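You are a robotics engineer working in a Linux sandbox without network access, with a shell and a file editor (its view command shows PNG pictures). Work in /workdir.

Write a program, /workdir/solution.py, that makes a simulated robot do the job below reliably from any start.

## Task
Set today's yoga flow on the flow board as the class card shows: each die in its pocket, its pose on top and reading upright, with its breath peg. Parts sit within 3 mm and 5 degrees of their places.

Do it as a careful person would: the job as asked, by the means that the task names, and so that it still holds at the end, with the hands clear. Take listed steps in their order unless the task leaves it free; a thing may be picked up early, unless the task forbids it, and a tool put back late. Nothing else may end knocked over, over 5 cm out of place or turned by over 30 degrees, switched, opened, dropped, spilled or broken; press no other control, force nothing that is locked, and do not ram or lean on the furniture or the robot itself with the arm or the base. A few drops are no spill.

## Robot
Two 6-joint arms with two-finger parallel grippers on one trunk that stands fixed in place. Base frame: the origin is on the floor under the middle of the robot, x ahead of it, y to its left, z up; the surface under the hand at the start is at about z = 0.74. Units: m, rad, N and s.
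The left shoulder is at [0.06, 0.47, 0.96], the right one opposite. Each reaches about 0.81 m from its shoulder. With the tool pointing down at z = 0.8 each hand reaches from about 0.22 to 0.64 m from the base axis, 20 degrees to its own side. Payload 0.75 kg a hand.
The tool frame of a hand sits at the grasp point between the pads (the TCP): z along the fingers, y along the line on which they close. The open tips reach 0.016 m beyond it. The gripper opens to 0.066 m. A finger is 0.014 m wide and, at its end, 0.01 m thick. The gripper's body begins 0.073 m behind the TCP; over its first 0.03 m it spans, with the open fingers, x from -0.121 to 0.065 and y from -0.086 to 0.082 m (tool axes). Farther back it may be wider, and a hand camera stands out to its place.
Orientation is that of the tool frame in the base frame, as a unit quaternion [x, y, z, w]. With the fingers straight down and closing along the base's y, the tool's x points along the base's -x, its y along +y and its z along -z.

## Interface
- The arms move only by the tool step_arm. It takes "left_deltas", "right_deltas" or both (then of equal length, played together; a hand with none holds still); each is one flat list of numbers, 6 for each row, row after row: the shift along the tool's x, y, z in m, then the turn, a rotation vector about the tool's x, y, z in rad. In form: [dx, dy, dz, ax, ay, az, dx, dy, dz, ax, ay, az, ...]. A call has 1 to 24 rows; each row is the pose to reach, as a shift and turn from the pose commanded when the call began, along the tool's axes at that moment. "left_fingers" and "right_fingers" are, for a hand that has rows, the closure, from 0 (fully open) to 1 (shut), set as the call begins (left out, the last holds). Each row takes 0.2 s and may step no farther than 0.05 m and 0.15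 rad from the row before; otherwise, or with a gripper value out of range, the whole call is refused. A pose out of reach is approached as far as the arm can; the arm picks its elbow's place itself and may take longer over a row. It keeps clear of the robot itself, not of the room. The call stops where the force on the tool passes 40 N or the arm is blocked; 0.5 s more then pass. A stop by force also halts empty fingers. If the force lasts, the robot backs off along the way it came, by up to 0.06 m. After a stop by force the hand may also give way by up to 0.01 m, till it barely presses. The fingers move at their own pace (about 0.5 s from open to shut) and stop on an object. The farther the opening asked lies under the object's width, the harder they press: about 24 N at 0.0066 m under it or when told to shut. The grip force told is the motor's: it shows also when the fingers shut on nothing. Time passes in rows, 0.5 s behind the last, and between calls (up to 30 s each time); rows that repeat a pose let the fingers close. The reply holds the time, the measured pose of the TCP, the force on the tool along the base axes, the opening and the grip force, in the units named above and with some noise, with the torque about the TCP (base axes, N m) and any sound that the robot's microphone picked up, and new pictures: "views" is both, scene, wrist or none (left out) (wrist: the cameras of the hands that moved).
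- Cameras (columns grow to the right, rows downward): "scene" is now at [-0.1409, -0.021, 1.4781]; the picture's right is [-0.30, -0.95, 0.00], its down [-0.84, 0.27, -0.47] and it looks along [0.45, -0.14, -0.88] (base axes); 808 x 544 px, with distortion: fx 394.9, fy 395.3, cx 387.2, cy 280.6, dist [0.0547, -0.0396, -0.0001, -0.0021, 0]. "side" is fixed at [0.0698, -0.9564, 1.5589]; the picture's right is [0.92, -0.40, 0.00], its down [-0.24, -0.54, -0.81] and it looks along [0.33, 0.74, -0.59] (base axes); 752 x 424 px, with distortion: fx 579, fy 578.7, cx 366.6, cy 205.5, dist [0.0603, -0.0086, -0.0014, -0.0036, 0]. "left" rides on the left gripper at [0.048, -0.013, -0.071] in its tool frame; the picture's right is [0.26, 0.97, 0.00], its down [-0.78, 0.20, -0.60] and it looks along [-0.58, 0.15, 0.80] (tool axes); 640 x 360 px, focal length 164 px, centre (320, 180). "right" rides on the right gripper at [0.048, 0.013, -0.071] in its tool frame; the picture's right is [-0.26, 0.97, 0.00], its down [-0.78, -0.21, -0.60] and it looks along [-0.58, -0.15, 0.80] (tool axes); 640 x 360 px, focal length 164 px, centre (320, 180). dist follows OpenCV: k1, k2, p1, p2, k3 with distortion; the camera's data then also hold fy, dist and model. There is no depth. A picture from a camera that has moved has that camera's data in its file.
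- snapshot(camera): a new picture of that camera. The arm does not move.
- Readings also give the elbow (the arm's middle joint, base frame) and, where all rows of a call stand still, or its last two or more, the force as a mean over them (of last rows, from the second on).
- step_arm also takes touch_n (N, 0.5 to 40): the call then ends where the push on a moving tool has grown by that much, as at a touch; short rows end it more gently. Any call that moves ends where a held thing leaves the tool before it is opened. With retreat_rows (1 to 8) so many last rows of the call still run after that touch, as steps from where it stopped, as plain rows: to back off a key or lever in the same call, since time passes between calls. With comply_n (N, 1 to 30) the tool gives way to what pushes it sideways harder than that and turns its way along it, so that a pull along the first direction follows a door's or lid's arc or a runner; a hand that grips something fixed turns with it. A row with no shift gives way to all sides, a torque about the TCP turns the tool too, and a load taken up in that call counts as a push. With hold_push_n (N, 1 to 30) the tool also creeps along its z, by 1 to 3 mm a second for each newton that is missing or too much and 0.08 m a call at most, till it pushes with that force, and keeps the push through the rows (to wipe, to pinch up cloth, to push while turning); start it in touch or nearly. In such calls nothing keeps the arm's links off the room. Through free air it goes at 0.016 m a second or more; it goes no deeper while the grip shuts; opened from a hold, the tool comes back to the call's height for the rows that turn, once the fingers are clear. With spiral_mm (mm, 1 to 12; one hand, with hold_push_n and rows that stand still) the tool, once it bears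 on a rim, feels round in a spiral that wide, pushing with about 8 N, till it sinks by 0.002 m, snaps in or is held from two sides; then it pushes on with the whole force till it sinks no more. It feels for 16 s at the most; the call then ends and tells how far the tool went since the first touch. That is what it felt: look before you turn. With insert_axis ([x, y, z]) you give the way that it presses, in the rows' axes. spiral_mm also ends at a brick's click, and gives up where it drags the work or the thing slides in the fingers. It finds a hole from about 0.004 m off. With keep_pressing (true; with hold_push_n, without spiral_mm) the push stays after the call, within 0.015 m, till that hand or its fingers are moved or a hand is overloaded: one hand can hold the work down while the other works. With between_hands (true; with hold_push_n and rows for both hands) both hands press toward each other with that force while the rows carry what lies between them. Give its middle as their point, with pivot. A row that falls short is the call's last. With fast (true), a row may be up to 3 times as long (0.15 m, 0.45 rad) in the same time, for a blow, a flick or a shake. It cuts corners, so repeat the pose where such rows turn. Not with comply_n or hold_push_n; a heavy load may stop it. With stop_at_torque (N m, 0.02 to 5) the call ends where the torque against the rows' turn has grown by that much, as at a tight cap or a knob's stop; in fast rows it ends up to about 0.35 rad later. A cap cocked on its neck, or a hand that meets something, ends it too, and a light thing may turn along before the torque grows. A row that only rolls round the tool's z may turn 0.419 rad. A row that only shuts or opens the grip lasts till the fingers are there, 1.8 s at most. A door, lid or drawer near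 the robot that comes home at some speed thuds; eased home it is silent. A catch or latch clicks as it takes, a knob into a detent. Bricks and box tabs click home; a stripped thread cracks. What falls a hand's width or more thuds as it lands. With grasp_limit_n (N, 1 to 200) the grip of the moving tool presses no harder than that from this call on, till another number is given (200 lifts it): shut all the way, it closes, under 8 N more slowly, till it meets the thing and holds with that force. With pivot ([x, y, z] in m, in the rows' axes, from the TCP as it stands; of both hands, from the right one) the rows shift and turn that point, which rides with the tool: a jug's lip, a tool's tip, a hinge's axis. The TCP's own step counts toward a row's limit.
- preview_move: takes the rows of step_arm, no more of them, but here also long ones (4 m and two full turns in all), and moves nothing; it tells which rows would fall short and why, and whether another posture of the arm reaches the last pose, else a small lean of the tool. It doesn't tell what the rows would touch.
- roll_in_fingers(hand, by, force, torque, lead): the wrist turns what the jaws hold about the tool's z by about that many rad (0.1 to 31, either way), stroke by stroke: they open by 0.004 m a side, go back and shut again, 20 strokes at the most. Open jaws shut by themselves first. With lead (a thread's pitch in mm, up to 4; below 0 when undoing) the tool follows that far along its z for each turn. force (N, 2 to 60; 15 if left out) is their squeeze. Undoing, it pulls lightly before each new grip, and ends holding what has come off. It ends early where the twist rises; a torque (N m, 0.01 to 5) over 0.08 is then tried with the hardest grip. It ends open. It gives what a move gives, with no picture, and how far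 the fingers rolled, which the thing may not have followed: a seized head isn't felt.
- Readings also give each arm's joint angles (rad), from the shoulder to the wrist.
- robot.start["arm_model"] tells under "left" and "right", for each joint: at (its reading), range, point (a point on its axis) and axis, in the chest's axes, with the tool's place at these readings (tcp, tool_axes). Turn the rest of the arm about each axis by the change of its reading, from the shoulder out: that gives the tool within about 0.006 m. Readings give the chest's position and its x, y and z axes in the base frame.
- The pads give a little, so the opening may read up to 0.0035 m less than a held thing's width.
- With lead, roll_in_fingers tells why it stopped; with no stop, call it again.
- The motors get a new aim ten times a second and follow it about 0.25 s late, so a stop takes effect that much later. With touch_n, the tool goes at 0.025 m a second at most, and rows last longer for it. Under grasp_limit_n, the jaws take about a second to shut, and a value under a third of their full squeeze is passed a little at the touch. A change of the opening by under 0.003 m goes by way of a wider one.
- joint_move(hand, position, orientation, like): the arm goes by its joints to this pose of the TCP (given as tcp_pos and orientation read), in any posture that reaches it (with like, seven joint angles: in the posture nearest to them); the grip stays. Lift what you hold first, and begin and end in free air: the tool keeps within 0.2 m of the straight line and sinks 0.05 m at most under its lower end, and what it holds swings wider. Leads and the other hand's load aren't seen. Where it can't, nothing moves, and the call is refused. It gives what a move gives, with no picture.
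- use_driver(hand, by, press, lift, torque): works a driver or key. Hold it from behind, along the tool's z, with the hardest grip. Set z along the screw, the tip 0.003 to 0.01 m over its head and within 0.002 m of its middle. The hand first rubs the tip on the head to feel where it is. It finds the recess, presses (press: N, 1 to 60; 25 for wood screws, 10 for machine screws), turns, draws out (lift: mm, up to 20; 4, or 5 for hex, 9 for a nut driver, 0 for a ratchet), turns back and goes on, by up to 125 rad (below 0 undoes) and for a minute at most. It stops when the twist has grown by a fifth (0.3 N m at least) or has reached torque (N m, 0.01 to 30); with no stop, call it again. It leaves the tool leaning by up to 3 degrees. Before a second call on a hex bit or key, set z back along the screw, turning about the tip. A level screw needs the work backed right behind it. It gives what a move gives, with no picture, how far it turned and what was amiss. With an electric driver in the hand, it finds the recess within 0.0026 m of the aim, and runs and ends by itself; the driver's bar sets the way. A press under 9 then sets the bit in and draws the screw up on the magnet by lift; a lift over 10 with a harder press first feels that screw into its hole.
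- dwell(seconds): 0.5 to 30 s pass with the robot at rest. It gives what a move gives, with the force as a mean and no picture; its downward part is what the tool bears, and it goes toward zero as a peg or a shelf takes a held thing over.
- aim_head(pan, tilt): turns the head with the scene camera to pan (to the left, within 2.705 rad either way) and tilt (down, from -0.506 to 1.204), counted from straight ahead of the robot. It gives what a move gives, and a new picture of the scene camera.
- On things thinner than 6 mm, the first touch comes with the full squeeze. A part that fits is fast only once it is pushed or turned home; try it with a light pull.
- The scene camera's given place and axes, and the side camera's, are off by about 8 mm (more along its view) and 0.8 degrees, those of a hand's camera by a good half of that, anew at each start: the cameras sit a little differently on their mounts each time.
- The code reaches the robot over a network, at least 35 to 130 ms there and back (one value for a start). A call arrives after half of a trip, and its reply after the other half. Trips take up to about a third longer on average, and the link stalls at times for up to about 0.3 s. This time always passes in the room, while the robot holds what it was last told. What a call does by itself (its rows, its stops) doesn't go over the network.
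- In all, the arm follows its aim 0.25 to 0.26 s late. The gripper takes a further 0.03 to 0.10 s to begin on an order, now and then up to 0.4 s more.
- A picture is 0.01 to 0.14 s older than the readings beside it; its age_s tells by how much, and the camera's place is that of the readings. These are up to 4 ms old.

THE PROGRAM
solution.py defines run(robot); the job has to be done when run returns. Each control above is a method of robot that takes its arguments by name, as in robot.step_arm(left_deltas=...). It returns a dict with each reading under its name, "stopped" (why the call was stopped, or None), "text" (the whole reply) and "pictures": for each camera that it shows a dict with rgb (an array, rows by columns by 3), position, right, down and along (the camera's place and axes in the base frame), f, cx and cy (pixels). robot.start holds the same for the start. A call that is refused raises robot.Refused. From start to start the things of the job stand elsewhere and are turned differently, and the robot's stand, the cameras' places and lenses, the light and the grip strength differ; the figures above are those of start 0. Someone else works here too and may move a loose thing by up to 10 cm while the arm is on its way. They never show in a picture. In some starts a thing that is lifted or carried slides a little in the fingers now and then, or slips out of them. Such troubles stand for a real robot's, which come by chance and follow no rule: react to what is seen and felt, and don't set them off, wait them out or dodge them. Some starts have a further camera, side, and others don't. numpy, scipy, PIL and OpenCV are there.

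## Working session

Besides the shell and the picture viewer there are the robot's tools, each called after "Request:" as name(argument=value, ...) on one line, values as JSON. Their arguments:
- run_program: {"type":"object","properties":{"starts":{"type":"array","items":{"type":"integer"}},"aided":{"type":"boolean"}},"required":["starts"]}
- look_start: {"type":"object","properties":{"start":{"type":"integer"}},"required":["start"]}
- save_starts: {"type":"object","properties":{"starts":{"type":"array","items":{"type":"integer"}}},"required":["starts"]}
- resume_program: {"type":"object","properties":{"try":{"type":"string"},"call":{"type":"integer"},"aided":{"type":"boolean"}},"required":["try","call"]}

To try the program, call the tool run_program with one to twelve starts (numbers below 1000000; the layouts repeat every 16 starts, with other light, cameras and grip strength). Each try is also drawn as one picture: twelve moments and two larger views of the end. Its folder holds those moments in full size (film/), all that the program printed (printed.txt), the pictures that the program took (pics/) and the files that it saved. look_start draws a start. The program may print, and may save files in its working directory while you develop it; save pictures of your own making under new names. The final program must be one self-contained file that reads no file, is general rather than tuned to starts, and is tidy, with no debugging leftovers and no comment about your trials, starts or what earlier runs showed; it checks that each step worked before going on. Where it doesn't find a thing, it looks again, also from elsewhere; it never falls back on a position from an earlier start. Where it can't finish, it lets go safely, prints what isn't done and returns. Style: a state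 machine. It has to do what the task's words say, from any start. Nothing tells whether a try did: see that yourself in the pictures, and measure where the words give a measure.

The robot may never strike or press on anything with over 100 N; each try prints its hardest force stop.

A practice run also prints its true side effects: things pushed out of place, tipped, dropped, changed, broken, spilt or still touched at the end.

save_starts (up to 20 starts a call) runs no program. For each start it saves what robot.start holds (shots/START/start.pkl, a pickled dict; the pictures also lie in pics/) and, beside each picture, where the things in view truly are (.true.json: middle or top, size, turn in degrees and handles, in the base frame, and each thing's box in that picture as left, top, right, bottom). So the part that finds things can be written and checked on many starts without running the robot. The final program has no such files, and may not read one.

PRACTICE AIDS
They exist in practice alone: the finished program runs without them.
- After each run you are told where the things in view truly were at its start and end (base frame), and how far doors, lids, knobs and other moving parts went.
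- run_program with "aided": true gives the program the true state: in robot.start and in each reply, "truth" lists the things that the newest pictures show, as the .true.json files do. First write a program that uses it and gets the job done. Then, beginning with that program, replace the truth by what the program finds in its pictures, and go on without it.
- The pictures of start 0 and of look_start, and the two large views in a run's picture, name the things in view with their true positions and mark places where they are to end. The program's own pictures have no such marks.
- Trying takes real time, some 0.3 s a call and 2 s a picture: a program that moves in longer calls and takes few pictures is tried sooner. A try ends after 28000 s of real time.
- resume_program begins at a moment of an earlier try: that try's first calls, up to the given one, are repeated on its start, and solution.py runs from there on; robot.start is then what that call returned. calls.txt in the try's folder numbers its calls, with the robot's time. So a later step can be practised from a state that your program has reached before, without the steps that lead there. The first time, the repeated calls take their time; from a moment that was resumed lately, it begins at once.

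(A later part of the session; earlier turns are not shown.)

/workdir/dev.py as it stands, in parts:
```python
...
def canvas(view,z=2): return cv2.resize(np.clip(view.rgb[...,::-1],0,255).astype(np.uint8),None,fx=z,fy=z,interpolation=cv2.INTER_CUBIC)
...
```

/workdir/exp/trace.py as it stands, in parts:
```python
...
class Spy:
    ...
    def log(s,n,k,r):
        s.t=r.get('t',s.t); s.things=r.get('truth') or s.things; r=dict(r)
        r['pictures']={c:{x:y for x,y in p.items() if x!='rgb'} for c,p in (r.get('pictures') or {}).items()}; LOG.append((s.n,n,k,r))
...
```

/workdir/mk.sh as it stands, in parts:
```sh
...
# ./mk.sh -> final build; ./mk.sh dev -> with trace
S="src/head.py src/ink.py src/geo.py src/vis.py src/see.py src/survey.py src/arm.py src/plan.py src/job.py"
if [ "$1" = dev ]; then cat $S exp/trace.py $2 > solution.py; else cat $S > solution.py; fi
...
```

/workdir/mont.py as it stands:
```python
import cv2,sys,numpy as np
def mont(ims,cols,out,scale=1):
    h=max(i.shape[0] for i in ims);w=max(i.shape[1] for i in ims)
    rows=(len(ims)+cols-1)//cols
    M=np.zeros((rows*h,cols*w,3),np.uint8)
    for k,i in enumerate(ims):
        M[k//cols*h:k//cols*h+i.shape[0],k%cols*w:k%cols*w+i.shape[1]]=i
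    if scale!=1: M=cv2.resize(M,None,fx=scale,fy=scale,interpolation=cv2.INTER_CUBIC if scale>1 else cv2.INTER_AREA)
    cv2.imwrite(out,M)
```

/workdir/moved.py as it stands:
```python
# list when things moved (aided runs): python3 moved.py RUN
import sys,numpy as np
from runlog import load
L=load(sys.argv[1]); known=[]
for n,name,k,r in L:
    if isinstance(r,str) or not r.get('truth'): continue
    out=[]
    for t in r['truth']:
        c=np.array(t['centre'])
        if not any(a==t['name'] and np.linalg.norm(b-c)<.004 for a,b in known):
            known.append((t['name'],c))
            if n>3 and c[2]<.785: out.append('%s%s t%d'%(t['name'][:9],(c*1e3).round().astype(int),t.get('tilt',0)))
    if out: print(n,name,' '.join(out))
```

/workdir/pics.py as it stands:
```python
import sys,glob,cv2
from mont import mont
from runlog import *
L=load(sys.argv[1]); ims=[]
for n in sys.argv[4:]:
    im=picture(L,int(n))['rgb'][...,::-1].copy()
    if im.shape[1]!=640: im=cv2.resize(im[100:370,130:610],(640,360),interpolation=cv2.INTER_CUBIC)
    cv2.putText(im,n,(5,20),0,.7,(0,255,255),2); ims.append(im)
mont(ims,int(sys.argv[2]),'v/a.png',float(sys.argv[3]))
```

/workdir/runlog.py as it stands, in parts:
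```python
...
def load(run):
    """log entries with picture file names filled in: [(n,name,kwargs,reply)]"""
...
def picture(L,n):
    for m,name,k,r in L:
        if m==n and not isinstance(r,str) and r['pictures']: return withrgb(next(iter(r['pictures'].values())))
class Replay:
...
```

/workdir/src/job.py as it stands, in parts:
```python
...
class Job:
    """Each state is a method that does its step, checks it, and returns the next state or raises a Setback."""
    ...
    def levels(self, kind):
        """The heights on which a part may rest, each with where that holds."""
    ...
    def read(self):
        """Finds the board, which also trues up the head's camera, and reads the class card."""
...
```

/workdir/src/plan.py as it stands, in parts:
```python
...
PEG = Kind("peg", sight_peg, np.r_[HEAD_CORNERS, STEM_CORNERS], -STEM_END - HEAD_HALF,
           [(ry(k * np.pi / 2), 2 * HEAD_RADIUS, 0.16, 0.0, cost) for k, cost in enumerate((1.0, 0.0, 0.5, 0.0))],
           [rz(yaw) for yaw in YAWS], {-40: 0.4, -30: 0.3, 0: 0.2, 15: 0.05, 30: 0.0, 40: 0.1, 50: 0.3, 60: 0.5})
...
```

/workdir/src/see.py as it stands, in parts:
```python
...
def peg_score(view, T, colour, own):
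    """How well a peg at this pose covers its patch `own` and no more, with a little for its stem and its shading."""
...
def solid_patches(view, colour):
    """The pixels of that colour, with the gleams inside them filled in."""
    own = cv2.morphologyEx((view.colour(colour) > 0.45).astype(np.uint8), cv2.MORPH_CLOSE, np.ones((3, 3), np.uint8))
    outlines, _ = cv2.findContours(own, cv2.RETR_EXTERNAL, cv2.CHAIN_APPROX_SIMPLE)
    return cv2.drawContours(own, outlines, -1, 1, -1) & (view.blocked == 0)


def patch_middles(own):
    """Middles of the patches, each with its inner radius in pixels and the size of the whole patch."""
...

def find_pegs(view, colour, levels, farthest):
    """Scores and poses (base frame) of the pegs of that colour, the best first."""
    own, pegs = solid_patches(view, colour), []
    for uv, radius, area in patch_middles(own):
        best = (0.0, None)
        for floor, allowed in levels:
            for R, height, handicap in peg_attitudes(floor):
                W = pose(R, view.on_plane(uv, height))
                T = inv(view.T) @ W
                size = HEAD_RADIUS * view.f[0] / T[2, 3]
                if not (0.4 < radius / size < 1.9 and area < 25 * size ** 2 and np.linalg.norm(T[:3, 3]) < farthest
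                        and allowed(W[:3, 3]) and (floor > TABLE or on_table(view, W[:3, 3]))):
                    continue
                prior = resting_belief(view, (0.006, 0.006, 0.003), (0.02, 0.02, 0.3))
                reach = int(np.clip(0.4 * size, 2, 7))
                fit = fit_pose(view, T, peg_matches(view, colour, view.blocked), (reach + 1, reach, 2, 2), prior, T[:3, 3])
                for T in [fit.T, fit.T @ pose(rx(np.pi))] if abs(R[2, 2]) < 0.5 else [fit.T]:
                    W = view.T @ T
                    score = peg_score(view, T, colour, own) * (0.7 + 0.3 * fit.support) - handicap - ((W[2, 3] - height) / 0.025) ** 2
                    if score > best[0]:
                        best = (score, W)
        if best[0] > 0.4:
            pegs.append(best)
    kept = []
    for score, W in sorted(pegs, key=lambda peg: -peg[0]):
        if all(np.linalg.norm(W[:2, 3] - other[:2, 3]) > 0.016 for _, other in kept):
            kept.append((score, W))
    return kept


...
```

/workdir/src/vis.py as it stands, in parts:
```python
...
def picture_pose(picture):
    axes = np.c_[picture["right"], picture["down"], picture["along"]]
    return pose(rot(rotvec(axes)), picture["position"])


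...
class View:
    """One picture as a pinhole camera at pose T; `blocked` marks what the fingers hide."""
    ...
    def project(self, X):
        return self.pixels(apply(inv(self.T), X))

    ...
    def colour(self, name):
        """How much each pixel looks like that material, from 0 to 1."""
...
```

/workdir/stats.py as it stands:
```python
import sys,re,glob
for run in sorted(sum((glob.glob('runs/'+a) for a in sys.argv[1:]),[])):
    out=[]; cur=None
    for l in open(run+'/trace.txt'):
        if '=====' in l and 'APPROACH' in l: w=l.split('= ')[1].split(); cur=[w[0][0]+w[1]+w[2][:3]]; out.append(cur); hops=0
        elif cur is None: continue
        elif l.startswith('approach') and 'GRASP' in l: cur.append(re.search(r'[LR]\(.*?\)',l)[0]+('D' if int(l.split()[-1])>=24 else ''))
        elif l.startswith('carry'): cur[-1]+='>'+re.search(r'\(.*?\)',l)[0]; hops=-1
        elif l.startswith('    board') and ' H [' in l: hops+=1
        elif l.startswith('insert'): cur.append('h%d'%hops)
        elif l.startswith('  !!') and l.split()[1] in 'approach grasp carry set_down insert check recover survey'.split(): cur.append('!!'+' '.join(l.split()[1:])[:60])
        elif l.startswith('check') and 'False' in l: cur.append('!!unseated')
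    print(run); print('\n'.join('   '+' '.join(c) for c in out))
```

```bash
cd /workdir && python3 - <<'E'
from dev import *
L=load('014_start29')
for n,name,k,r in L:
    if n<=45 and not isinstance(r,str) and r.get('truth'):
        print(n,name,[((np.array(t['centre'])*1e3).round().astype(int).tolist(),round(t['tilt'])) for t in r['truth'] if t['name'].startswith('blue')], r.get('left_tcp_pos'))
E
sed -n 1,30p runs/014_start29/trace.txt | cut -c1-150
```

```text
0 start [([440, 33, 755], 0), ([371, 47, 755], 0), ([638, -59, 755], 0)] [0.3465, 0.2341, 1.0376]
1 joint_move [([440, 33, 755], 0), ([371, 47, 755], 0), ([638, -59, 755], 0)] [0.2705, 0.5504, 1.0611]
2 joint_move [([440, 33, 755], 0), ([371, 47, 755], 0), ([638, -59, 755], 0)] [0.2701, 0.5503, 1.0608]
3 aim_head [([440, 33, 755], 0), ([371, 47, 755], 0), ([638, -59, 755], 0)] [0.27, 0.5503, 1.0607]
4 aim_head [([440, 33, 755], 0), ([371, 47, 755], 0), ([638, -59, 755], 0)] [0.2697, 0.5501, 1.0605]
5 step_arm [([440, 33, 755], 0), ([371, 47, 755], 0), ([638, -59, 755], 0)] [0.519, 0.271, 0.9051]
6 snapshot [([440, 33, 755], 0), ([371, 47, 755], 0), ([638, -59, 755], 0)] None
7 step_arm [([440, 33, 755], 0), ([371, 47, 755], 0), ([638, -59, 755], 0)] [0.4955, 0.3432, 0.8674]
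8 snapshot [([440, 33, 755], 0), ([371, 47, 755], 0), ([638, -59, 755], 0)] None
9 step_arm [([440, 33, 755], 0), ([371, 47, 755], 0), ([638, -59, 755], 0)] [0.5006, 0.1672, 0.8646]
10 snapshot [([440, 33, 755], 0), ([371, 47, 755], 0), ([638, -59, 755], 0)] None
11 step_arm [([440, 33, 755], 0), ([371, 47, 755], 0), ([638, -59, 755], 0)] [0.4957, 0.2954, 0.8811]
12 snapshot [([440, 33, 755], 0), ([371, 47, 755], 0), ([638, -59, 755], 0)] None
13 step_arm [([440, 33, 755], 0), ([371, 47, 755], 0), ([638, -59, 755], 0)] [0.259, 0.5345, 1.0585]
14 joint_move [([440, 33, 755], 0), ([371, 47, 755], 0), ([638, -59, 755], 0)] [0.2571, 0.5352, 1.0587]
15 step_arm [([440, 33, 755], 0), ([371, 47, 755], 0), ([638, -59, 755], 0)] [0.2566, 0.5353, 1.0584]
16 step_arm [([440, 33, 755], 0), ([371, 47, 755], 0), ([638, -59, 755], 0)] [0.2565, 0.5355, 1.0585]
17 snapshot [([440, 33, 755], 0), ([371, 47, 755], 0), ([638, -59, 755], 0)] None
18 step_arm [([440, 33, 755], 0), ([371, 47, 755], 0), ([638, -59, 755], 0)] [0.2563, 0.5355, 1.0584]
19 snapshot [([440, 33, 755], 0), ([371, 47, 755], 0), ([638, -59, 755], 0)] None
20 step_arm [([440, 33, 755], 0), ([371, 47, 755], 0), ([638, -59, 755], 0)] [0.256, 0.5357, 1.0584]
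21 snapshot [([440, 33, 755], 0), ([371, 47, 755], 0), ([638, -59, 755], 0)] None
22 step_arm [([440, 33, 755], 0), ([371, 47, 755], 0), ([638, -59, 755], 0)] [0.2556, 0.5355, 1.0586]
23 snapshot [([440, 33, 755], 0), ([371, 47, 755], 0), ([638, -59, 755], 0)] None
24 step_arm [([440, 33, 755], 0), ([371, 47, 755], 0), ([638, -59, 755], 0)] [0.2553, 0.5357, 1.0586]
25 step_arm [([440, 33, 755], 0), ([371, 47, 755], 0), ([638, -59, 755], 0)] [0.2552, 0.5358, 1.0586]
26 joint_move [([440, 33, 755], 0), ([371, 47, 755], 0), ([638, -59, 755], 0)] [0.2552, 0.5358, 1.0586]
27 step_arm [([440, 33, 755], 0), ([371, 47, 755], 0), ([638, -59, 755], 0)] [0.3817, 0.2535, 0.8733]
28 step_arm [([440, 33, 755], 0), ([371, 47, 755], 0), ([638, -59, 755], 0)] [0.3256, 0.1761, 0.8238]
29 snapshot [([440, 33, 755], 0), ([371, 47, 755], 0), ([638, -59, 755], 0)] None
30 step_arm [([440, 33, 755], 0), ([371, 47, 755], 0), ([638, -59, 755], 0)] [0.3244, 0.1765, 0.7726]
31 step_arm [([440, 33, 755], 0), ([371, 47, 755], 0), ([638, -59, 755], 0)] [0.3246, 0.1756, 0.7722]
32 step_arm [([440, 33, 755], 0), ([371, 47, 755], 0), ([638, -59, 755], 0)] [0.3255, 0.1773, 0.8234]
33 snapshot [([440, 33, 755], 0), ([371, 47, 755], 0), ([638, -59, 755], 0)] None
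34 step_arm [([440, 33, 755], 0), ([371, 47, 755], 0), ([638, -59, 755], 0)] [0.329, 0.0397, 0.8428]
35 step_arm [([440, 33, 755], 0), ([371, 47, 755], 0), ([638, -59, 755], 0)] [0.3284, 0.0401, 0.8189]
36 snapshot [([440, 33, 755], 0), ([371, 47, 755], 0), ([638, -59, 755], 0)] None
37 step_arm [([440, 33, 755], 0), ([371, 47, 755], 0), ([638, -59, 755], 0)] [0.3285, 0.0393, 0.7693]
38 step_arm [([440, 33, 755], 0), ([371, 47, 755], 0), ([638, -59, 755], 0)] [0.3287, 0.0392, 0.769]
39 step_arm [([440, 33, 755], 0), ([371, 47, 755], 0), ([638, -59, 755], 0)] [0.3277, 0.0395, 0.8181]
40 snapshot [([440, 33, 755], 0), ([371, 47, 755], 0), ([638, -59, 755], 0)] None
41 step_arm [([440, 33, 755], 0), ([371, 47, 755], 0), ([638, -59, 755], 0)] [0.3261, 0.0329, 0.8248]
42 snapshot [([440, 33, 755], 0), ([371, 47, 755], 0), ([638, -59, 755], 0)] None
43 step_arm [([440, 33, 755], 0), ([361, 119, 755], 180), ([638, -59, 755], 0)] [0.3269, 0.0314, 0.7741]
44 step_arm [([440, 33, 755], 0), ([361, 119, 755], 180), ([638, -59, 755], 0)] [0.3274, 0.0317, 0.7733]
45 step_arm [([440, 33, 755], 0), ([361, 119, 755], 180), ([638, -59, 755], 0)] [0.3274, 0.033, 0.8208]
read #3 t=6 ->SURVEY 
survey #4 t=8 ->CALIBRATE gre pur red yel tea bla blu blu blu ora ora ora board [ 600.9  221. ] -79.3 spots 4
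    cal left [-7.1 26.6  1.3] [ 1.7  0.3 -3. ] 0.82/269
    cal left [-1.8  1.8  1.7] [-1.8  1.4 -0.1] 0.87/125
    cal left [ 0.4  0.1 -0.5] [ 0.1 -0.2  0.3] 0.84/275
    cal left [ 0.6 -0.7 -0.3] [ 0.2 -0.2 -0.2] 0.82/272
    cal right [-19.8  11.6   1. ] [-3.4  0.7 -2.4] 0.90/165
    cal right [-0.3 -6.1  0.8] [-0.8 -0.3  0.1] 0.83/220
    cal right [-2.4  1.2 -1.1] [ 0.9  0.6  0.2] 0.87/118
    cal right [ 0.  -0.4 -3.9] [-0.1  0.5 -0.4] 0.84/78
calibrate #23 t=57 ->CHOOSE 
choose #23 t=57 ->APPROACH =========== pocket 1 green at [ 345.9  210.3  760. ]
    locate #29 [ 0.6 -1.2  0.8] [-0.2 -0.1 -1.6]
approach #29 t=79 ->GRASP L(2,45)@[ 341  209  772] hold 13
      glide #30 lag [-0.4  1.6 -0.1] z 772.2
      glide #32 lag [ 0.1  0.7  0.1] z 821.9
    held #33 H [  3.6   0.2  12.7]  s0.84
grasp #33 t=84 ->CARRY w 39.4
    held #36 H [  4.1   0.   12.3] d [ 0.5 -0.2 -0.4] [ 0.7  0.4  0.4] s0.84
carry #36 t=91 ->SET_DOWN L(0,-30)@[ 344   60  773]
      glide #37 lag [ 0.5 -0.5  1.1] z 774.2
    locate #40 [ 5.7 -0.8 -0.1] [ 0.   0.2  1.2]
set_down #40 t=97 ->APPROACH 
    locate #42 [ 0.5 -0.9  0.5] [-0.  -0.  -0.3]
approach #42 t=100 ->GRASP L(1,15)@[ 342   57  773] hold 3
      glide #43 lag [ 0.3 -0.3  0.4] z 773.8
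      glide #45 lag [-0.5  0.7 -2.7] z 820.3
    held #46 H [  4.6   0.2  12. ]  s0.88
grasp #46 t=105 ->CARRY w 38.8
    held #48 H [  4.7   0.2  12. ] d [ 0. -0. -0.] [ 0.   0.1  0.2] s0.89
```

```bash
cd /workdir && awk '/hole 5 blue/{f=1} f{print; n++} n>34{exit}' runs/014_start34/trace.txt | cut -c1-210; python3 moved.py 014_start34 | grep blue | cut -c1-150; grep "^survey" runs/014_start34/trace.txt | cut -c1-130 | head -12
```

```text
choose #110 t=226 ->APPROACH =========== hole 5 blue at [ 534.6 -206.7  760.8]
    locate #113 [ 3.3 -0.1 -0. ] [-0. -0. 10.]
approach #113 t=241 ->GRASP R(-10,30)@[ 535 -206  773] hold 0
      glide #114 lag [ 0.8  1.1  0.8] z 774.3
      glide #116 lag [-0.2 -0.2  0.3] z 824.1
    held #117 H [ 4.3 -0.3 13.4]  s0.78
grasp #117 t=247 ->CARRY w 16.5
    held #119 H [ 4.8 -0.3 15. ] d [ 0.5  0.   1.6] [-0.  -0.4  0. ] s0.70
carry #119 t=251 ->INSERT R(31,26)@[551 -57 792]
    board #119 0.77/192 loc [-0.4 -0.1  0.6] off [  0.7   1.   48.5] [ 0.2 -0.9 -0. ] F [0.0, -0.1, 1.3] s0.70
    board #121 0.71/147 loc [-0.3  0.3  0.4] off [ 0.  -0.9 19.5] [ 0.   0.3 -0. ] F [0.6, -0.3, 0.2] H [ 4.8 -0.3 14.9] d [ 0.   0.1 -0.1] [ 0.2 -0.4 -0.1] s0.73
    board #124 0.72/152 loc [-0.3  0.6  0.1] off [  1.3   1.2  18.6] [ 0.2  0.1  0. ] F [-0.5, 0.6, -1.2] H [ 4.8 -0.3 14.8] d [-0. -0. -0.] [ 0.   0.3  0. ] s0.73
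TRIAL peg S c22 0.0 6.4 0.4 0.0 R(31,26)@[552 -55 810] [5.5, 5.0, -2.5]
    board #127 0.74/156 loc [-0.7  0.2 -0.3] off [  1.2   0.7  19.3] [ 0.5 -0.1  0. ] F [0.8, 0.6, -1.1] H [ 4.8 -0.3 14.8] d [ 0. -0.  0.] [-0.2 -0.5  0.1] s0.72
TRIAL peg S d15 0.0 6.1 0.6 0.0 R(31,27)@[552 -56 811] [5.7, 4.7, -2.6]
    board #130 0.78/172 loc [-1.3 -0.  -0. ] off [  3.9   2.6  22.1] [ 0.7 -0.9 -0. ] F [1.9, 1.9, -1.6] H [ 4.8 -0.2 14.9] d [-0.   0.   0.1] [ 0.1  0.6 -0.1] s0.72
TRIAL peg S c15 0.0 4.8 0.8 0.0 R(31,27)@[553 -55 814] [3.7, 2.1, -2.1]
    board #133 0.72/150 loc [-1.4  0.  -0.1] off [-0.1  1.7 19.1] [ 0.4 -0.2  0. ] F [0.0, 0.0, -2.5] H [ 4.8 -0.2 14.9] d [ 0.  0.  0.] [-0.1 -0.8  0. ] s0.74
TRIAL peg S plain 0.0 2.6 0.1 0.0 R(32,27)@[550 -55 811] [1.3, 0.4, 2.4]
    board #136 0.72/150 loc [-1.3  0.4 -0.1] off [  1.1   0.5  18.6] [ 0.5 -0.1  0. ] F [0.4, 0.4, -0.9] H [ 4.8 -0.3 14.9] d [-0. -0. -0.] [ 0.  -0.1 -0. ] s0.73
TRIAL peg S deep 0.0 9.5 0.4 0.0 R(32,27)@[551 -56 810] [0.4, 0.9, 1.3]
    board #139 0.78/161 loc [-0.5 -0.1 -0.4] off [-0.7  1.3 18.1] [ 0.   0.1  0. ] F [-0.2, -0.6, -2.5] H [ 4.8 -0.2 15. ] d [ 0.   0.   0.1] [-0.1  0.1  0. ] s0.73
TRIAL peg S d15 1.5 8.4 1.0 0.0 R(32,26)@[550 -56 809] [5.0, 3.4, -1.6]
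    board #142 0.78/167 loc [-1.4  0.3 -0.3] off [  3.3   1.9  21.3] [ 0.  -0.4 -0. ] F [2.0, 1.9, -1.8] H [ 4.8 -0.3 14.8] d [ 0.  -0.  -0.1] [ 0.   0.3  0. ] s0.72
TRIAL peg S c22 1.5 8.1 1.0 0.0 R(32,27)@[553 -55 813] [4.0, 3.6, -1.3]
    STOP 144 stopped in row 2 (right hand): the held thing left the tool; the commanded pose is now the measured one
recover #147 t=296 ->SURVEY 
survey #151 t=305 ->CHOOSE gre pur red yel tea bla blu blu ora ora board [ 590.5   47.4] -88.4 spots 8
choose #151 t=305 ->SEARCH =========== hole 5 blue at [555.2 -53.5 797. ]
search #161 t=344 ->CHOOSE 
choose #161 t=344 ->APPROACH =========== pocket 3 red at [ 399.4   75.4  760. ]
    locate #163 [ 0.5 -0.4  0.5] [ 0.2  0.1  1.1]
approach #163 t=352 ->GRASP L(-65,-15)@[ 403   69  771] hold 11
      glide #164 lag [ 1.4  0.2  0.8] z 772.3
      glide #166 lag [-0.6  0.4 -2.1] z 819.6
122 step_arm blue brea[540 -69 777] t4
134 step_arm blue brea[539 -69 773] t3
143 step_arm blue brea[554 -60 775] t89
283 step_arm blue brea[530 203 775] t3
286 step_arm blue brea[528 202 781] t3
321 step_arm blue brea[530 203 771] t3
541 step_arm blue brea[550 -58 775] t90
554 step_arm blue brea[546 -59 775] t90
957 step_arm blue brea[542 -60 775] t90
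982 step_arm blue brea[527  -3 778] t3
991 step_arm blue brea[526  -3 773] t3
1022 step_arm blue brea[533  -3 782] t2
survey #4 t=8 ->CALIBRATE gre pur red yel tea bla blu blu blu ora ora ora board [ 592.3   48. ] -87.9 spots 8
survey #78 t=148 ->CHOOSE gre pur red yel tea bla blu blu blu ora ora board [ 590.5   47.4] -88.4 spots 9
survey #110 t=226 ->CHOOSE gre pur red yel tea bla blu blu blu ora ora board [ 590.5   47.4] -88.4 spots 8
survey #151 t=305 ->CHOOSE gre pur red yel tea bla blu blu ora ora board [ 590.5   47.4] -88.4 spots 8
survey #236 t=465 ->CHOOSE gre pur yel tea bla blu blu ora ora board [ 590.5   47.4] -88.4 spots 9
survey #254 t=522 ->CHOOSE gre pur yel tea bla blu blu ora ora board [ 590.5   47.4] -88.4 spots 9
survey #271 t=573 ->CHOOSE gre pur yel tea bla blu blu ora ora board [ 590.5   47.4] -88.4 spots 9
survey #329 t=670 ->CHOOSE gre pur yel tea bla blu ora ora board [ 590.5   47.4] -88.4 spots 9
survey #395 t=806 ->CHOOSE gre pur yel tea bla blu ora board [ 590.5   47.4] -88.4 spots 9
survey #444 t=906 ->CHOOSE pur yel tea bla blu ora board [ 590.5   47.4] -88.4 spots 9
survey #491 t=1019 ->CHOOSE yel tea bla blu ora board [ 590.5   47.4] -88.4 spots 9
survey #577 t=1191 ->CHOOSE yel tea bla blu ora board [ 581.4   45. ] -90.3 spots 9
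```

```bash
cd /workdir && cat > t50.py <<'E'
from dev import *
from runlog import Replay
import types
class Stop(Exception): pass
L=load('014_start34')
print([(n,nm) for n,nm,k,r in L if 148<=n<=161 and not isinstance(r,str) and r['pictures']])
E
python3 t50.py; python3 pics.py 014_start34 3 0.8 151 152 153 155 157 159 2>&1 | tail -1
```

```text
[(151, 'aim_head'), (152, 'aim_head'), (153, 'aim_head'), (155, 'snapshot'), (157, 'snapshot'), (159, 'snapshot'), (161, 'snapshot')]
```

```bash
cd /workdir && cat src/survey.py; cat t30.py
```

```text
# ---------------------------------------------------------------- the table from above

def table_gain(view):
    """Gains of the colour channels that make the bare table neutral grey."""
    uv = view.project(grid(np.arange(0.3, 0.62, 0.01), np.arange(-0.3, 0.38, 0.01), [TABLE]))
    rgb = sample(view.rgb, uv[view.clear(uv)]) + 1
    plain = (np.abs(rgb / rgb.sum(1, keepdims=True) - 1 / 3).max(1) < 0.07) & (rgb.mean(1) > 45)
    return GREY / np.median(rgb[plain] if plain.sum() > 20 else rgb, 0)


def top_view(view, picture, z):
    """A grid of level points at height z over the work area, and the picture's values there."""
    xs, ys = (np.arange(low - 0.05, high + 0.1, 0.005) for low, high in WORK_AREA.T)
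    points = grid(xs, ys, [z]).reshape(len(xs), len(ys), 3)
    uv = view.project(points)
    return points, sample(picture, uv) * view.clear(uv)


def corners_of(half):
    """Corners of a box whose frame lies in the middle of its top."""
    return grid((-half[0], half[0]), (-half[1], half[1]), (-2 * half[2], 0))


def slab_guess(view, wood, half):
    """Where a slab of this size shows best as wood with none round it: score and pose of its top."""
    points, plan = top_view(view, wood, TABLE + 2 * half[2])
    steps = np.arange(-50, 51) * 0.005
    best = (-1.0, None)
    for yaw in np.arange(60) * np.pi / 60:
        outside = (np.abs(grid(steps, steps) @ rz(yaw)[:2, :2]) - half[:2]).max(1).reshape(len(steps), -1)
        inside, ring = outside < 0, (outside > 0.002) & (outside < 0.03)
        _, score, _, (j, i) = cv2.minMaxLoc(cv2.filter2D(plan, -1, inside / inside.sum() - ring / ring.sum(), borderType=0))
        if score > best[0]:
            best = (score, pose(rz(yaw), points[i, j]))
    return best


def find_board(view, lean):
    """The fit of the board, for each way round that it may lie, the better first; `lean` is the doubt of the camera."""
    score, W = slab_guess(view, view.colour("wood"), BOARD_HALF)
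    if score < 0.35:
        return []
    fits = []
    for turn in (0, np.pi):
        T = inv(view.T) @ W @ pose(rz(turn))
        prior = resting_belief(view, (0.02, 0.02, lean), (lean, lean, 0.1))
        fits.append(fit_pose(view, T, board_matches(view, view.blocked), (5, 4, 3, 2, 2), prior, T[:3, 3]))
    return sorted(fits, key=lambda fit: -fit.count)


def find_woodwork(view, known):
    """The peg holder's pose (or None) and the outlines of any other wooden things, given the corners of the known things."""
    hidden = np.zeros_like(view.blocked)
    for corners in known:
        view.draw(hidden, apply(inv(view.T), corners))
    wood = view.colour("wood") * (1 - view.colour("orange")) * (cv2.dilate(hidden, np.ones((5, 5), np.uint8)) == 0)
    score, holder = slab_guess(view, wood, HOLDER_HALF)
    if score > 0.55:
        creases = box_creases(HOLDER_HALF - BOARD_ROUND, 0.005)
        creases[0] -= HOLDER_HALF[2] * UP
        T = inv(view.T) @ holder

        def match(T, reach):
            return colour_edges(view, T, *rounded_outline(creases, BOARD_ROUND, inv(T)[:3, 3]), reach, hidden, "wood")
        holder = view.T @ fit_pose(view, T, match, (5, 3, 2), resting_belief(view, (0.02, 0.02, 0.001), (0.003, 0.003, 0.1)), T[:3, 3]).T
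        wood = wood * (view.draw(np.zeros_like(hidden), apply(inv(view.T) @ holder, corners_of(HOLDER_HALF * 1.1))) == 0)
    points, plan = top_view(view, wood, TABLE + 0.01)
    solid = cv2.morphologyEx(((plan > 0.5) & (points[..., 0] > 0.28)).astype(np.uint8), cv2.MORPH_CLOSE, np.ones((3, 3), np.uint8))
    count, labels, stats, _ = cv2.connectedComponentsWithStats(cv2.morphologyEx(solid, cv2.MORPH_OPEN, np.ones((5, 5), np.uint8)))
    return holder if score > 0.55 else None, [points[labels == k] for k in range(1, count) if stats[k, cv2.CC_STAT_AREA] > 40]


def free_spots(view):
    """Places with plenty of bare table round them, the roomiest first."""
    level = view.rgb.mean(-1) / GREY
    points, plan = top_view(view, view.colour("grey") * ((level > 0.55) & (level < 1.5)), TABLE)
    room = cv2.distanceTransform(cv2.medianBlur((plan > 0.5).astype(np.uint8), 3), cv2.DIST_L2, 5) * 0.005
    room *= (points[..., 0] > 0.28) & (points[..., 0] < 0.5) & (points[..., 1] > -0.33) & (points[..., 1] < 0.42)
    spots = []
    while room.max() > 0.04 and len(spots) < 9:
        spots.append(points[np.unravel_index(room.argmax(), room.shape)])
        room *= np.linalg.norm(points - spots[-1], axis=-1) > 0.07
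    return spots


# ---------------------------------------------------------------- the class card

def dot_row(view):
    """The six breath dots from left to right, as places and colours, or None."""
    height = TABLE + CARD_DOTS * np.cos(CARD_LEAN)
    dots = []
    for colour in BREATHS:
        _, _, stats, middles = cv2.connectedComponentsWithStats(solid_patches(view, colour))
        for area, p in zip(stats[1:, cv2.CC_STAT_AREA], view.on_plane(middles[1:], height)):
            if 0.02 < np.sqrt(area) * apply(inv(view.T), p)[2] / view.f[0] < 0.045:
                dots.append((p, colour))
    places = np.array([p for p, _ in dots])
    for first in places:
        for last in places:
            if abs(np.linalg.norm(last - first) - (SLOTS - 1) * CARD_PITCH) < 0.025 and first[1] > last[1]:
                misses = np.linalg.norm(np.linspace(first, last, SLOTS)[:, None] - places, axis=-1)
                if misses.min(1).max() < 0.008:
                    return [dots[k] for k in misses.argmin(1)]
    return None


def read_card(view):
    """The card's pose (x to the right, y up its face from its foot) and for each slot the die, its face and the breath."""
    dots = dot_row(view)
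    if dots is None:
        return None, None
    places = np.array([p for p, _ in dots])
    card = pose(rz(heading(places[-1] - places[0])) @ rx(np.pi / 2 - CARD_LEAN), places.mean(0)) @ pose(p=(0, -CARD_DOTS, 0))
    shifts = grid(*[np.linspace(-0.006, 0.006, 9)] * 2, [0])
    flow = []
    for place, breath in dots:
        cells = np.c_[FACE_CELLS * CARD_SCALE + [0, CARD_TILES - CARD_DOTS], np.zeros(len(FACE_CELLS))] + shifts[:, None]
        uv = view.project(place + cells @ card[:3, :3].T)
        colour = max(DICE, key=lambda colour: sample(view.colour(colour), uv).mean())
        level = normalised(ink_level(sample(view.rgb, uv), colour))
        scores = [(level @ normalised(printed(name, FACE_CELLS, 0.0015))).max() for name in DICE[colour]]
        if max(scores) < 0.55:
            return None, None
        flow.append((colour, FACE_POSE.index(int(np.argmax(scores))), breath))
    return (card, flow) if len({colour for colour, _, _ in flow}) == SLOTS else (None, None)
from dev import *
inarea=lambda p:((p[...,:2]>WORK_AREA[0])&(p[...,:2]<WORK_AREA[1])).all(-1)
LV=[(TABLE,inarea)]; ims=[]
for run,p,truth in surveys(sorted(glob.glob(sys.argv[1]))):
    t0=time.time(); v=View(p,picture_pose(p)); v=View(p,picture_pose(p),table_gain(v))
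    fits=find_board(v,.012); W=v.T@fits[0].T; B=levelled(W); B[2,3]=BOARD_TOP; B[:3,3]=v.on_plane(v.project(W[:3,3]),BOARD_TOP); v.T=B@inv(fits[0].T)
    tb=[t for t in truth if 'board' in t['name']][0]; Bt=pose(rz(np.radians(tb['yaw'])),tb['centre'][:2]+[BOARD_TOP]); C=Bt@inv(B)
    print(run[-2:],[(f.count,round(f.support,2)) for f in fits],'board off',(B[:3,3]-Bt[:3,3])*1e3,np.degrees(rotvec(C[:3,:3])),'lean',np.degrees(rotvec(W[:3,:3]@B[:3,:3].T)),(W[2,3]-BOARD_TOP)*1e3)
    card,flow=read_card(v); print('  card',None if card is None else (card[:3,3]*1e3,' '.join('%s%d%s'%(c[:2],f,b[0]) for c,f,b in flow)))
    known=[apply(B,corners_of(BOARD_HALF))]; out='  '
    for c in DICE:
        s,W=find_die(v,c,LV); t=[t for t in truth if t['name'].startswith(c+' pose')][0]
        if W is None: out+=c+' NONE '; continue
        known.append(apply(W,DIE_CORNERS)); out+='%s %.2f %s %d; '%(c[:2],s,((C@W)[:2,3]-t['centre'][:2])*1e3,np.degrees(wrap(heading((C@levelled(W))[:3,np.abs(W[2,:3]).argmin()])-np.radians(t['yaw']),np.pi/2)))
    print(out); out='  '
    for c in BREATHS:
        for s,W in find_pegs(v,c,LV,2):
            known.append(apply(W,HEAD_CORNERS))
            e=min(((C@W)[:2,3]-t['centre'][:2] for t in truth if t['name'].startswith(c+' breath')),key=np.linalg.norm); out+='%s %.2f %s %d; '%(c[0],s,e*1e3,np.degrees(np.arccos(W[2,2])))
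    print(out)
    h,others=find_woodwork(v,known); t=[t for t in layout(int(run.split('start')[1])) if 'holder' in t['name']][0]
    print('  holder',None if h is None else (((C@h)[:2,3]-t['centre'][:2])*1e3,np.degrees(wrap(heading((C@h)[:3,0])-np.radians(t['yaw']),np.pi)).round(1)),[(o.min(0)[:2]*1e3,o.max(0)[:2]*1e3) for o in others],'%.1fs'%(time.time()-t0))
```

View /workdir/v/a.png

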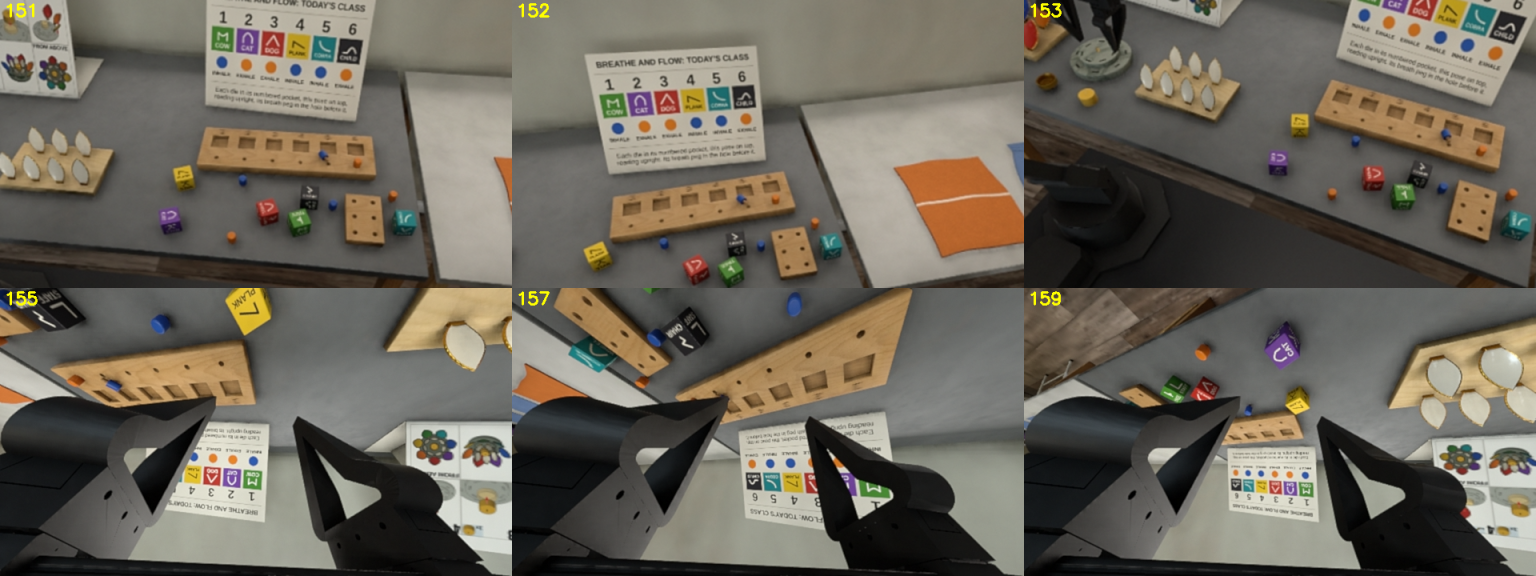

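```bash
cd /workdir && cat > t50.py <<'E'
from dev import *
from runlog import Replay
R=Replay('014_start34',4)
j=Job(R); j.read()
L=load('014_start34')
src=open('src/see.py').read(); i=src.index('def find_pegs'); k=src.index('# ---',i)
exec(src[i:k].replace("if score > best[0]:","DBG.append((uv,round(floor,3),round(np.degrees(np.arccos(W[2,2]))),score,peg_score(view, T, colour, own),fit.support,W[:3,3]*1e3,T))\n                    if score > best[0]:"))
j.holder=None; ims=[]
for n in (151,152,153):
    p=picture(L,n); v=View(p,picture_pose(p)@j.lens,j.gain); DBG=[]
    f=find_pegs(v,'blue',j.levels(PEG),2)
    print(n,[(round(s,2),W[:3,3]*1e3) for s,W in f])
    u=v.project(np.array([.565,-.045,.775]))
    print([(m,r,a) for m,r,a in patch_middles(solid_patches(v,'blue')) if np.linalg.norm(m-u)<15])
    D=sorted([d for d in DBG if np.linalg.norm(d[0]-u)<15],key=lambda d:-d[3])
    for d in D[:4]: print('   ',d[1:3],np.round(d[3:6],2).tolist(),d[6])
    x,y=u.astype(int); im=canvas(v,12)[(y-18)*12:(y+18)*12,(x-18)*12:(x+18)*12]
    m=cv2.resize(v.colour('blue')[y-18:y+18,x-18:x+18],None,fx=12,fy=12,interpolation=0); ims+=[im,cv2.cvtColor((m*255).astype(np.uint8),cv2.COLOR_GRAY2BGR)]
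mont(ims,6,'v/a.png',.6)
E
python3 t50.py
```

```text
151 [(np.float64(0.85), array([ 484.1,  143.1,  760.7])), (np.float64(0.8), array([433. , -68.8, 760.7]))]
[(array([ 431.9,  244.7]), 2.610187458992004, np.int32(24))]
    (0.766, 0) [0.33, 0.39, 0.57] [568.1 -40.8 775.1]
    (0.766, 0) [0.31, 0.36, 0.5] [557.6 -39.8 786.1]
    (0.766, 90) [0.31, 0.48, 0.61] [570.5 -43.5 774.4]
    (0.766, 90) [0.28, 0.46, 0.59] [569.6 -42.  774.2]
152 [(np.float64(0.94), array([ 488.2,  138.8,  760.7])), (np.float64(0.82), array([437.4, -73.9, 760.8]))]
[(array([ 343.9,  285.9]), 2.5744982242584227, np.int32(22))]
    (0.766, 0) [0.34, 0.39, 0.55] [573.8 -45.6 775.1]
    (0.766, 0) [0.31, 0.36, 0.55] [563.4 -45.1 786.1]
    (0.766, 90) [0.27, 0.46, 0.52] [575.1 -46.3 774.2]
    (0.766, 90) [0.25, 0.43, 0.59] [575.8 -47.9 774.3]
153 [(np.float64(0.87), array([ 477.3,  146. ,  760.8])), (np.float64(0.85), array([426.5, -64.8, 760.8]))]
[(array([ 523.8,  225.2]), 2.7450600147247313, np.int32(28))]
    (0.766, 0) [0.33, 0.38, 0.52] [561.9 -37.1 775.1]
    (0.766, 0) [0.32, 0.38, 0.48] [550.4 -35.8 786. ]
    (0.766, 90) [0.28, 0.47, 0.55] [564.  -39.7 774.4]
    (0.766, 90) [0.27, 0.46, 0.48] [564.7 -39.8 774.7]
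```

View /workdir/v/a.png

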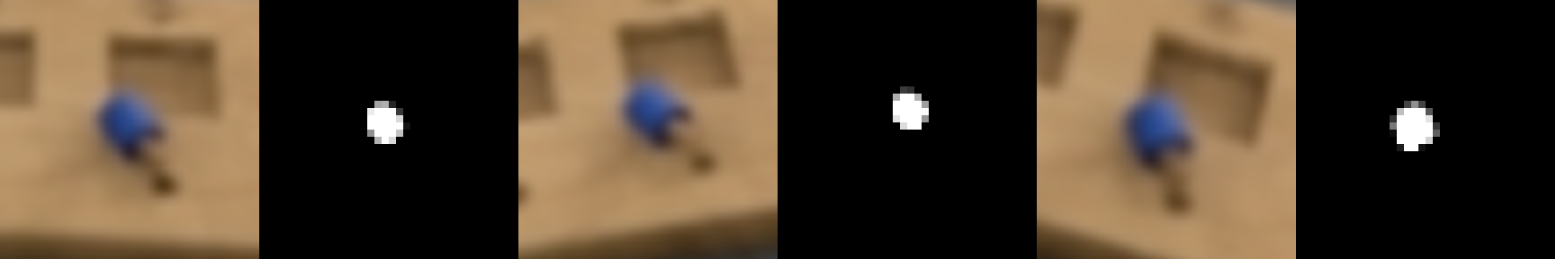

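```bash
cd /workdir && for r in runs/01[1234]_*; do echo "$r calls $(grep -o '#[0-9]*' $r/trace.txt | tail -1) grasps $(grep -c '^grasp' $r/trace.txt) left: $(grep 'STOP.*left the tool' $r/trace.txt | awk '{printf $2" "}') slides: $(grep -o '#[0-9]*.* d \[[^]]*\]' $r/trace.txt | python3 -c "
import sys,re,numpy as np
for l in sys.stdin:
    d=np.array([float(x) for x in re.findall(r'-?[\d.]+',l.split(' d ')[-1])])
    if np.linalg.norm(d)>2.8: print(l.split()[0],round(np.linalg.norm(d),1),end='; ')
") notsit: $(grep '!! sight_held' $r/trace.txt | awk '{printf $3" "}')"; done; ls runs/014_start34; head -c 1500 runs/014_start34/printed.txt
```

```text
runs/011_start0 calls  grasps  left:  slides:  notsit: 
runs/012_start13 calls #914 grasps 0 left:  slides:  notsit: 
runs/012_start20 calls  grasps 0 left:  slides:  notsit: 
runs/012_start25 calls #655 grasps 29 left: 412  slides: #102 4.0;  notsit: #272 #297 #322 #411 #433 #489 #515 #549 #574 #597 #622 #645 
runs/013_start28 calls #608 grasps 16 left: 31 351  slides: #113 3.5; #147 8.6;  notsit: 
runs/013_start29 calls #399 grasps 17 left:  slides:  notsit: 
runs/013_start33 calls #603 grasps 21 left: 347  slides: #48 4.9; #251 3.3; #443 3.5;  notsit: 
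runs/013_start36 calls #629 grasps 31 left:  slides:  notsit: 
runs/014_start28 calls #794 grasps 18 left:  slides: #211 5.3; #226 4.6; #385 4.7; #400 2.9;  notsit: 
runs/014_start29 calls #885 grasps 19 left: 480  slides: #101 4.0;  notsit: #479 
runs/014_start33 calls #774 grasps 20 left:  slides: #55 5.0; #146 3.5; #544 2.8;  notsit: #259 
runs/014_start34 calls #1034 grasps 28 left: 144  slides: #102 3.4; #184 3.9; #475 3.4;  notsit: #261 #568 #595 #704 #732 #816 #843 #870 #897 #924 
runs/014_start36 calls #991 grasps 21 left:  slides:  notsit: #610 
runs/014_start37 calls #793 grasps 17 left:  slides:  notsit: 
calls.txt
cases.pkl
film
film.png
log.pkl
pics
printed.txt
solution.py
trace.txt
INSERT: row 1 steps farther than a row can; nothing moved
INSERT: the right arm stopped: stopped in row 2 (right hand): the held thing left the tool; the commanded pose is now the measured one
APPROACH: the purple die is not where it was
GRASP: the green die does not sit in the fingers as it should
INSERT: the yellow die does not sit in the fingers as it should
INSERT: the yellow die does not sit in the fingers as it should
INSERT: the yellow die does not sit in the fingers as it should
GRASP: the black die does not sit in the fingers as it should
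INSERT: the yellow die does not sit in the fingers as it should
INSERT: the yellow die does not sit in the fingers as it should
INSERT: the yellow die does not sit in the fingers as it should
INSERT: the yellow die does not sit in the fingers as it should
INSERT: the yellow die does not sit in the fingers as it should
Not done: pocket 4, hole 5
VERDICT [(4, 'yellow pose die'), (5, 'blue breath peg')]
calls 1035 t 2146.2 real 2291 cpu 508grep: runs/011_start0/trace.txt: No such file or directory
grep: runs/011_start0/trace.txt: No such file or directory
grep: runs/011_start0/trace.txt: No such file or directory
grep: runs/011_start0/trace.txt: No such file or directory
grep: runs/011_start0/trace.txt: No such file or directory
```

```bash
cd /workdir && python3 - <<'E'
from dev import *
import glob
for run in sorted(glob.glob('runs/01[34]_*')):
    L=pickle.load(open(run+'/log.pkl','rb'))
    for n,name,k,r in L:
        if isinstance(r,str):
            print(run,n,name,r); d=[v for a,v in k.items() if 'deltas' in a]
            if d: print(np.reshape(d[0],(-1,6))[:3]*1e3)
E
grep -n "#9[0-9] \|#10[0-9] " runs/014_start34/trace.txt | cut -c1-200 | head -20; grep -n "#610" -B6 runs/014_start36/trace.txt | cut -c1-200; grep -n "#259" -B6 runs/014_start33/trace.txt | cut -c1-200
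```

```text
runs/014_start34 102 step_arm row 1 steps farther than a row can; nothing moved
[[ -13.9    0.3  -14.4   -5.1 -156.4   20.9]
 [   2.1    0.4   -1.6    3.2 -142.7    8.7]
 [   5.1    0.6    1.1    3.1 -143.1    8.7]]
65:    locate #92 [-1.1  2.7 -0.7] [ 0.1  0.1  0.5]
66:set_down #92 t=188 ->APPROACH 
67:    locate #94 [-0.3 -0.5 -0.1] [-0.   0.   0.3]
68:approach #94 t=193 ->GRASP R(-59,45)@[ 399 -219  771] hold 3
69:      glide #95 lag [-0.9 -0.4 -0.3] z 770.6
70:      glide #97 lag [-0.4 -0.4 -0.1] z 820.6
71:    held #98 H [  3.6   0.   11.8]  s0.93
72:grasp #98 t=198 ->CARRY w 39.2
73:    held #100 H [ 6.1 -0.1 13. ] d [ 2.5 -0.1  1.2] [ 0.1  3.7  0.1] s0.92
74:carry #100 t=203 ->INSERT R(1,48)@[604 -54 787]
75:    board #100 0.99/97 loc [ 0.1  0.1  0.4] off [-2.5 -1.6 46.3] [ 0.   4.2  0.2] F [0.8, -0.7, 0.4] s0.92
76:    board #102 0.93/106 loc [-0.   0.4  0.4] off [-1.2  0.2 16.8] [-0.5  7.5  0.1] F [-2.4, -2.6, 0.6] H [ 6.5 -0.4 16.4] d [ 0.4 -0.2  3.4] [-0.1  7.4 -0.1] s0.89
77:recover #107 t=218 ->SURVEY 
476-      glide #605 lag [ 0.2 -1.1  3.1] z 794.6
477-    board #606 0.59/185 loc [ 0.9  0.  -0.4] off [ 2.4  0.8  5.7] [ 0.  -0.1 -0. ] F [-2.3, -0.9, 3.7] H [  4.    0.4  11.5] d [ 0.2 -0.5 -0.4] [ 1.2 -0.3 -0.3] s0.53
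478-      glide #607 lag [ 0.4 -0.4  1. ] z 806.5
479-      glide #608 lag [ 0.1 -1.8  2.6] z 792.1
480-      glide #609 lag [-0.7 -1.   2.4] z 785.9
481-    poor sight 0.17
482:  !! sight_held #610 the blue peg does not sit in the fingers as it should
483:  !! insert #610 the blue peg does not sit in the fingers as it should
203-    board #251 0.79/248 loc [-0.2 -0.1  0.4] off [ 0.3 -0.2 18.9] [ 0.2 -0.3  0. ] F [0.2, 0.6, -2.0] H [  4.6   0.1  12.6] d [ 0.  0. -0.] [ 0.2  0.6 -0. ] s0.53
204-TRIAL peg S c22 0.0 1.6 0.1 0.0 L(-23,13)@[ 520  297  808] [-9.2, 4.3, 10.3]
205-    board #254 0.80/253 loc [-0.2 -0.3  0.1] off [-0.3 -1.  18.8] [-0.2  0.  -0. ] F [0.7, -0.1, -2.2] H [  4.6   0.1  12.7] d [-0.   0.   0.1] [-0.2  0.1  0. ] s0.47
206-TRIAL peg S d15 0.0 8.3 0.4 0.0 L(-23,13)@[ 519  297  808] [3.7, -1.2, -1.2]
207-    board #257 0.81/250 loc [-0.4 -0.1  0.1] off [-1.9 -1.  17.7] [-0.2 -0.1 -0. ] F [-1.1, 0.8, -2.0] H [  4.6   0.1  12.8] d [ 0.   0.   0.1] [-0.1 -0.1  0. ] s0.45
208-TRIAL peg S deep 0.0 10.2 0.4 0.0 L(-23,13)@[ 517  297  807] [-1.0, 0.5, 6.0]
209:  !! sight_held #259 the orange peg is not in the fingers
```

```bash
cd /workdir && python3 stats.py '013_start36' '014_start36' | cut -c1-330; awk '/hole 1 blue/{f=1} f{print; n++} n>40{exit}' runs/013_start36/trace.txt | grep -v glide | cut -c1-150
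```

```text
runs/013_start36
   h2ora L(14,40)>(-26,36) h3
   h3ora L(-70,30)>(-26,26) h1
   h4blu L(-52,40)>(18,36) h1
   h6ora L(-124,30)>(-26,26) h1
   p4yel L(-42,15)>(4,16) h1
   p5tea L(99,45)>(-75,-30) L(15,15)>(-86,15) h1
   p6bla L(-84,30)>(-59,30) R(29,-30)>(0,45) L(0,15)>(-85,15) h1
   p3red L(78,45)>(-75,-30) L(-75,30)>(-85,30) h1
   h5blu R(66,30)>(30,27) L(-95,15)>(3,12) h4
   h1blu R(89,30)>(30,27) L(-135,50)>(90,48) L(87,50)>(90,47) L(-148,50)>(89,47) L(86,50)>(90,47) L(88,50)>(89,48) L(89,50)>(90,47) L(87,50)>(90,48) L(86,50)>(90,47) L(-154,50)>(90,47) L(-146,50)>(90,47) L(-148,50)>(90,47) L(87,50)>(-26,48) !!insert #516 the blue peg does not go into hole 1
   h1blu L(22,50)>(-26,49) h6
   p1gre L(33,45)>(-105,-30) L(29,45)D>(-41,46) h1
   p2pur L(99,30)>(4,31) h5
runs/014_start36
   h2ora L(15,40)>(-41,36) h14
   h3ora L(-122,30)>(-26,26) h12
   p5tea L(-80,-15)>(75,55) L(-15,0)>(-86,-1) h12
   h4blu L(-53,40)>(18,37) h12
   p4yel L(-131,15)>(-85,15) h12
   h6ora L(-72,30)>(18,27) h16
   p6bla L(-84,30)>(-60,30) R(29,-30)>(0,45) !!approach #419 the black die is not where it was
   p6bla L(0,15)>(-84,15) h3
   p3red L(78,45)>(-15,-30) L(-14,15)>(-84,15) h12
   h5blu R(66,30)>(30,27) L(-91,15)>(-10,14) !!insert #610 the blue peg does not sit in the fingers as it s
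   h5blu L(-63,15)>(4,12) h12
   h1blu R(82,30)>(30,28) L(-135,50)>(-40,47) !!insert #774 the blue peg does not go into hole 1
   h1blu L(-154,-40)>(153,-38) !!insert #841 the blue peg does not go into hole 1
   h1blu L(-41,-40)>(153,-39) h2
   p1gre L(32,55)>(-177,-36) h13
   p2pur L(9,30)>(-86,30) h12
choose #296 t=634 ->APPROACH =========== hole 1 blue at [ 506.1 -130.   761. ]
    locate #299 [-2.5  2.6 -0.6] [-0.  0. 10.]
approach #299 t=647 ->GRASP R(89,30)@[ 504 -130  773] hold 0
    held #303 H [ 3.  -0.3 10.3]  s0.99
grasp #303 t=652 ->CARRY w 16.3
    held #305 H [ 3.1 -0.2 10.7] d [ 0.1  0.   0.4] [ 0.3 -0.9 -0.2] s0.82
carry #305 t=658 ->SET_DOWN R(30,27)@[ 323   94  772]
    locate #309 [-0.4 -0.4 -0.3] [  0.   0.  10.]
set_down #309 t=664 ->APPROACH 
    locate #315 [-2.2 -4.9  0.5] [  0.   0.  10.]
approach #315 t=682 ->GRASP L(-135,50)@[ 327   95  772] hold 0
    held #319 H [ 1.9  0.1  8. ]  s1.09
grasp #319 t=688 ->CARRY w 16.6
    held #323 H [ 2.1  0.1  7.7] d [ 0.2  0.  -0.3] [ 0.1 -0.6 -0.1] s0.86
carry #323 t=702 ->SET_DOWN L(90,48)@[ 410  210  768]
    locate #327 [ 0.4  0.1  0. ] [ 0. -0. 10.]
set_down #327 t=709 ->APPROACH 
    locate #329 [ 0.1 -0.   0.2] [ 0. -0. 10.]
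approach #329 t=710 ->GRASP L(87,50)@[ 410  209  772] hold 0
    held #333 H [ 2.7  0.1  8.9]  s0.87
grasp #333 t=716 ->CARRY w 16.4
    held #335 H [ 2.8  0.   8.9] d [ 0. -0. -0.] [-0.1 -0.6  0.1] s0.89
carry #335 t=719 ->SET_DOWN L(90,47)@[ 410  210  769]
    locate #339 [-0.2 -0.1 -0.1] [ 0. -0. 10.]
set_down #339 t=726 ->APPROACH 
    locate #343 [-1.1 -3.8 -0.3] [  0.   0.  10.]
approach #343 t=739 ->GRASP L(-148,50)@[ 414  214  772] hold 0
    held #347 H [ 1.5  0.   9. ]  s0.93
grasp #347 t=744 ->CARRY w 16.6
    held #351 H [ 1.7  0.1  9. ] d [ 0.1  0.1 -0. ] [-0.  -0.1  0. ] s0.88
```

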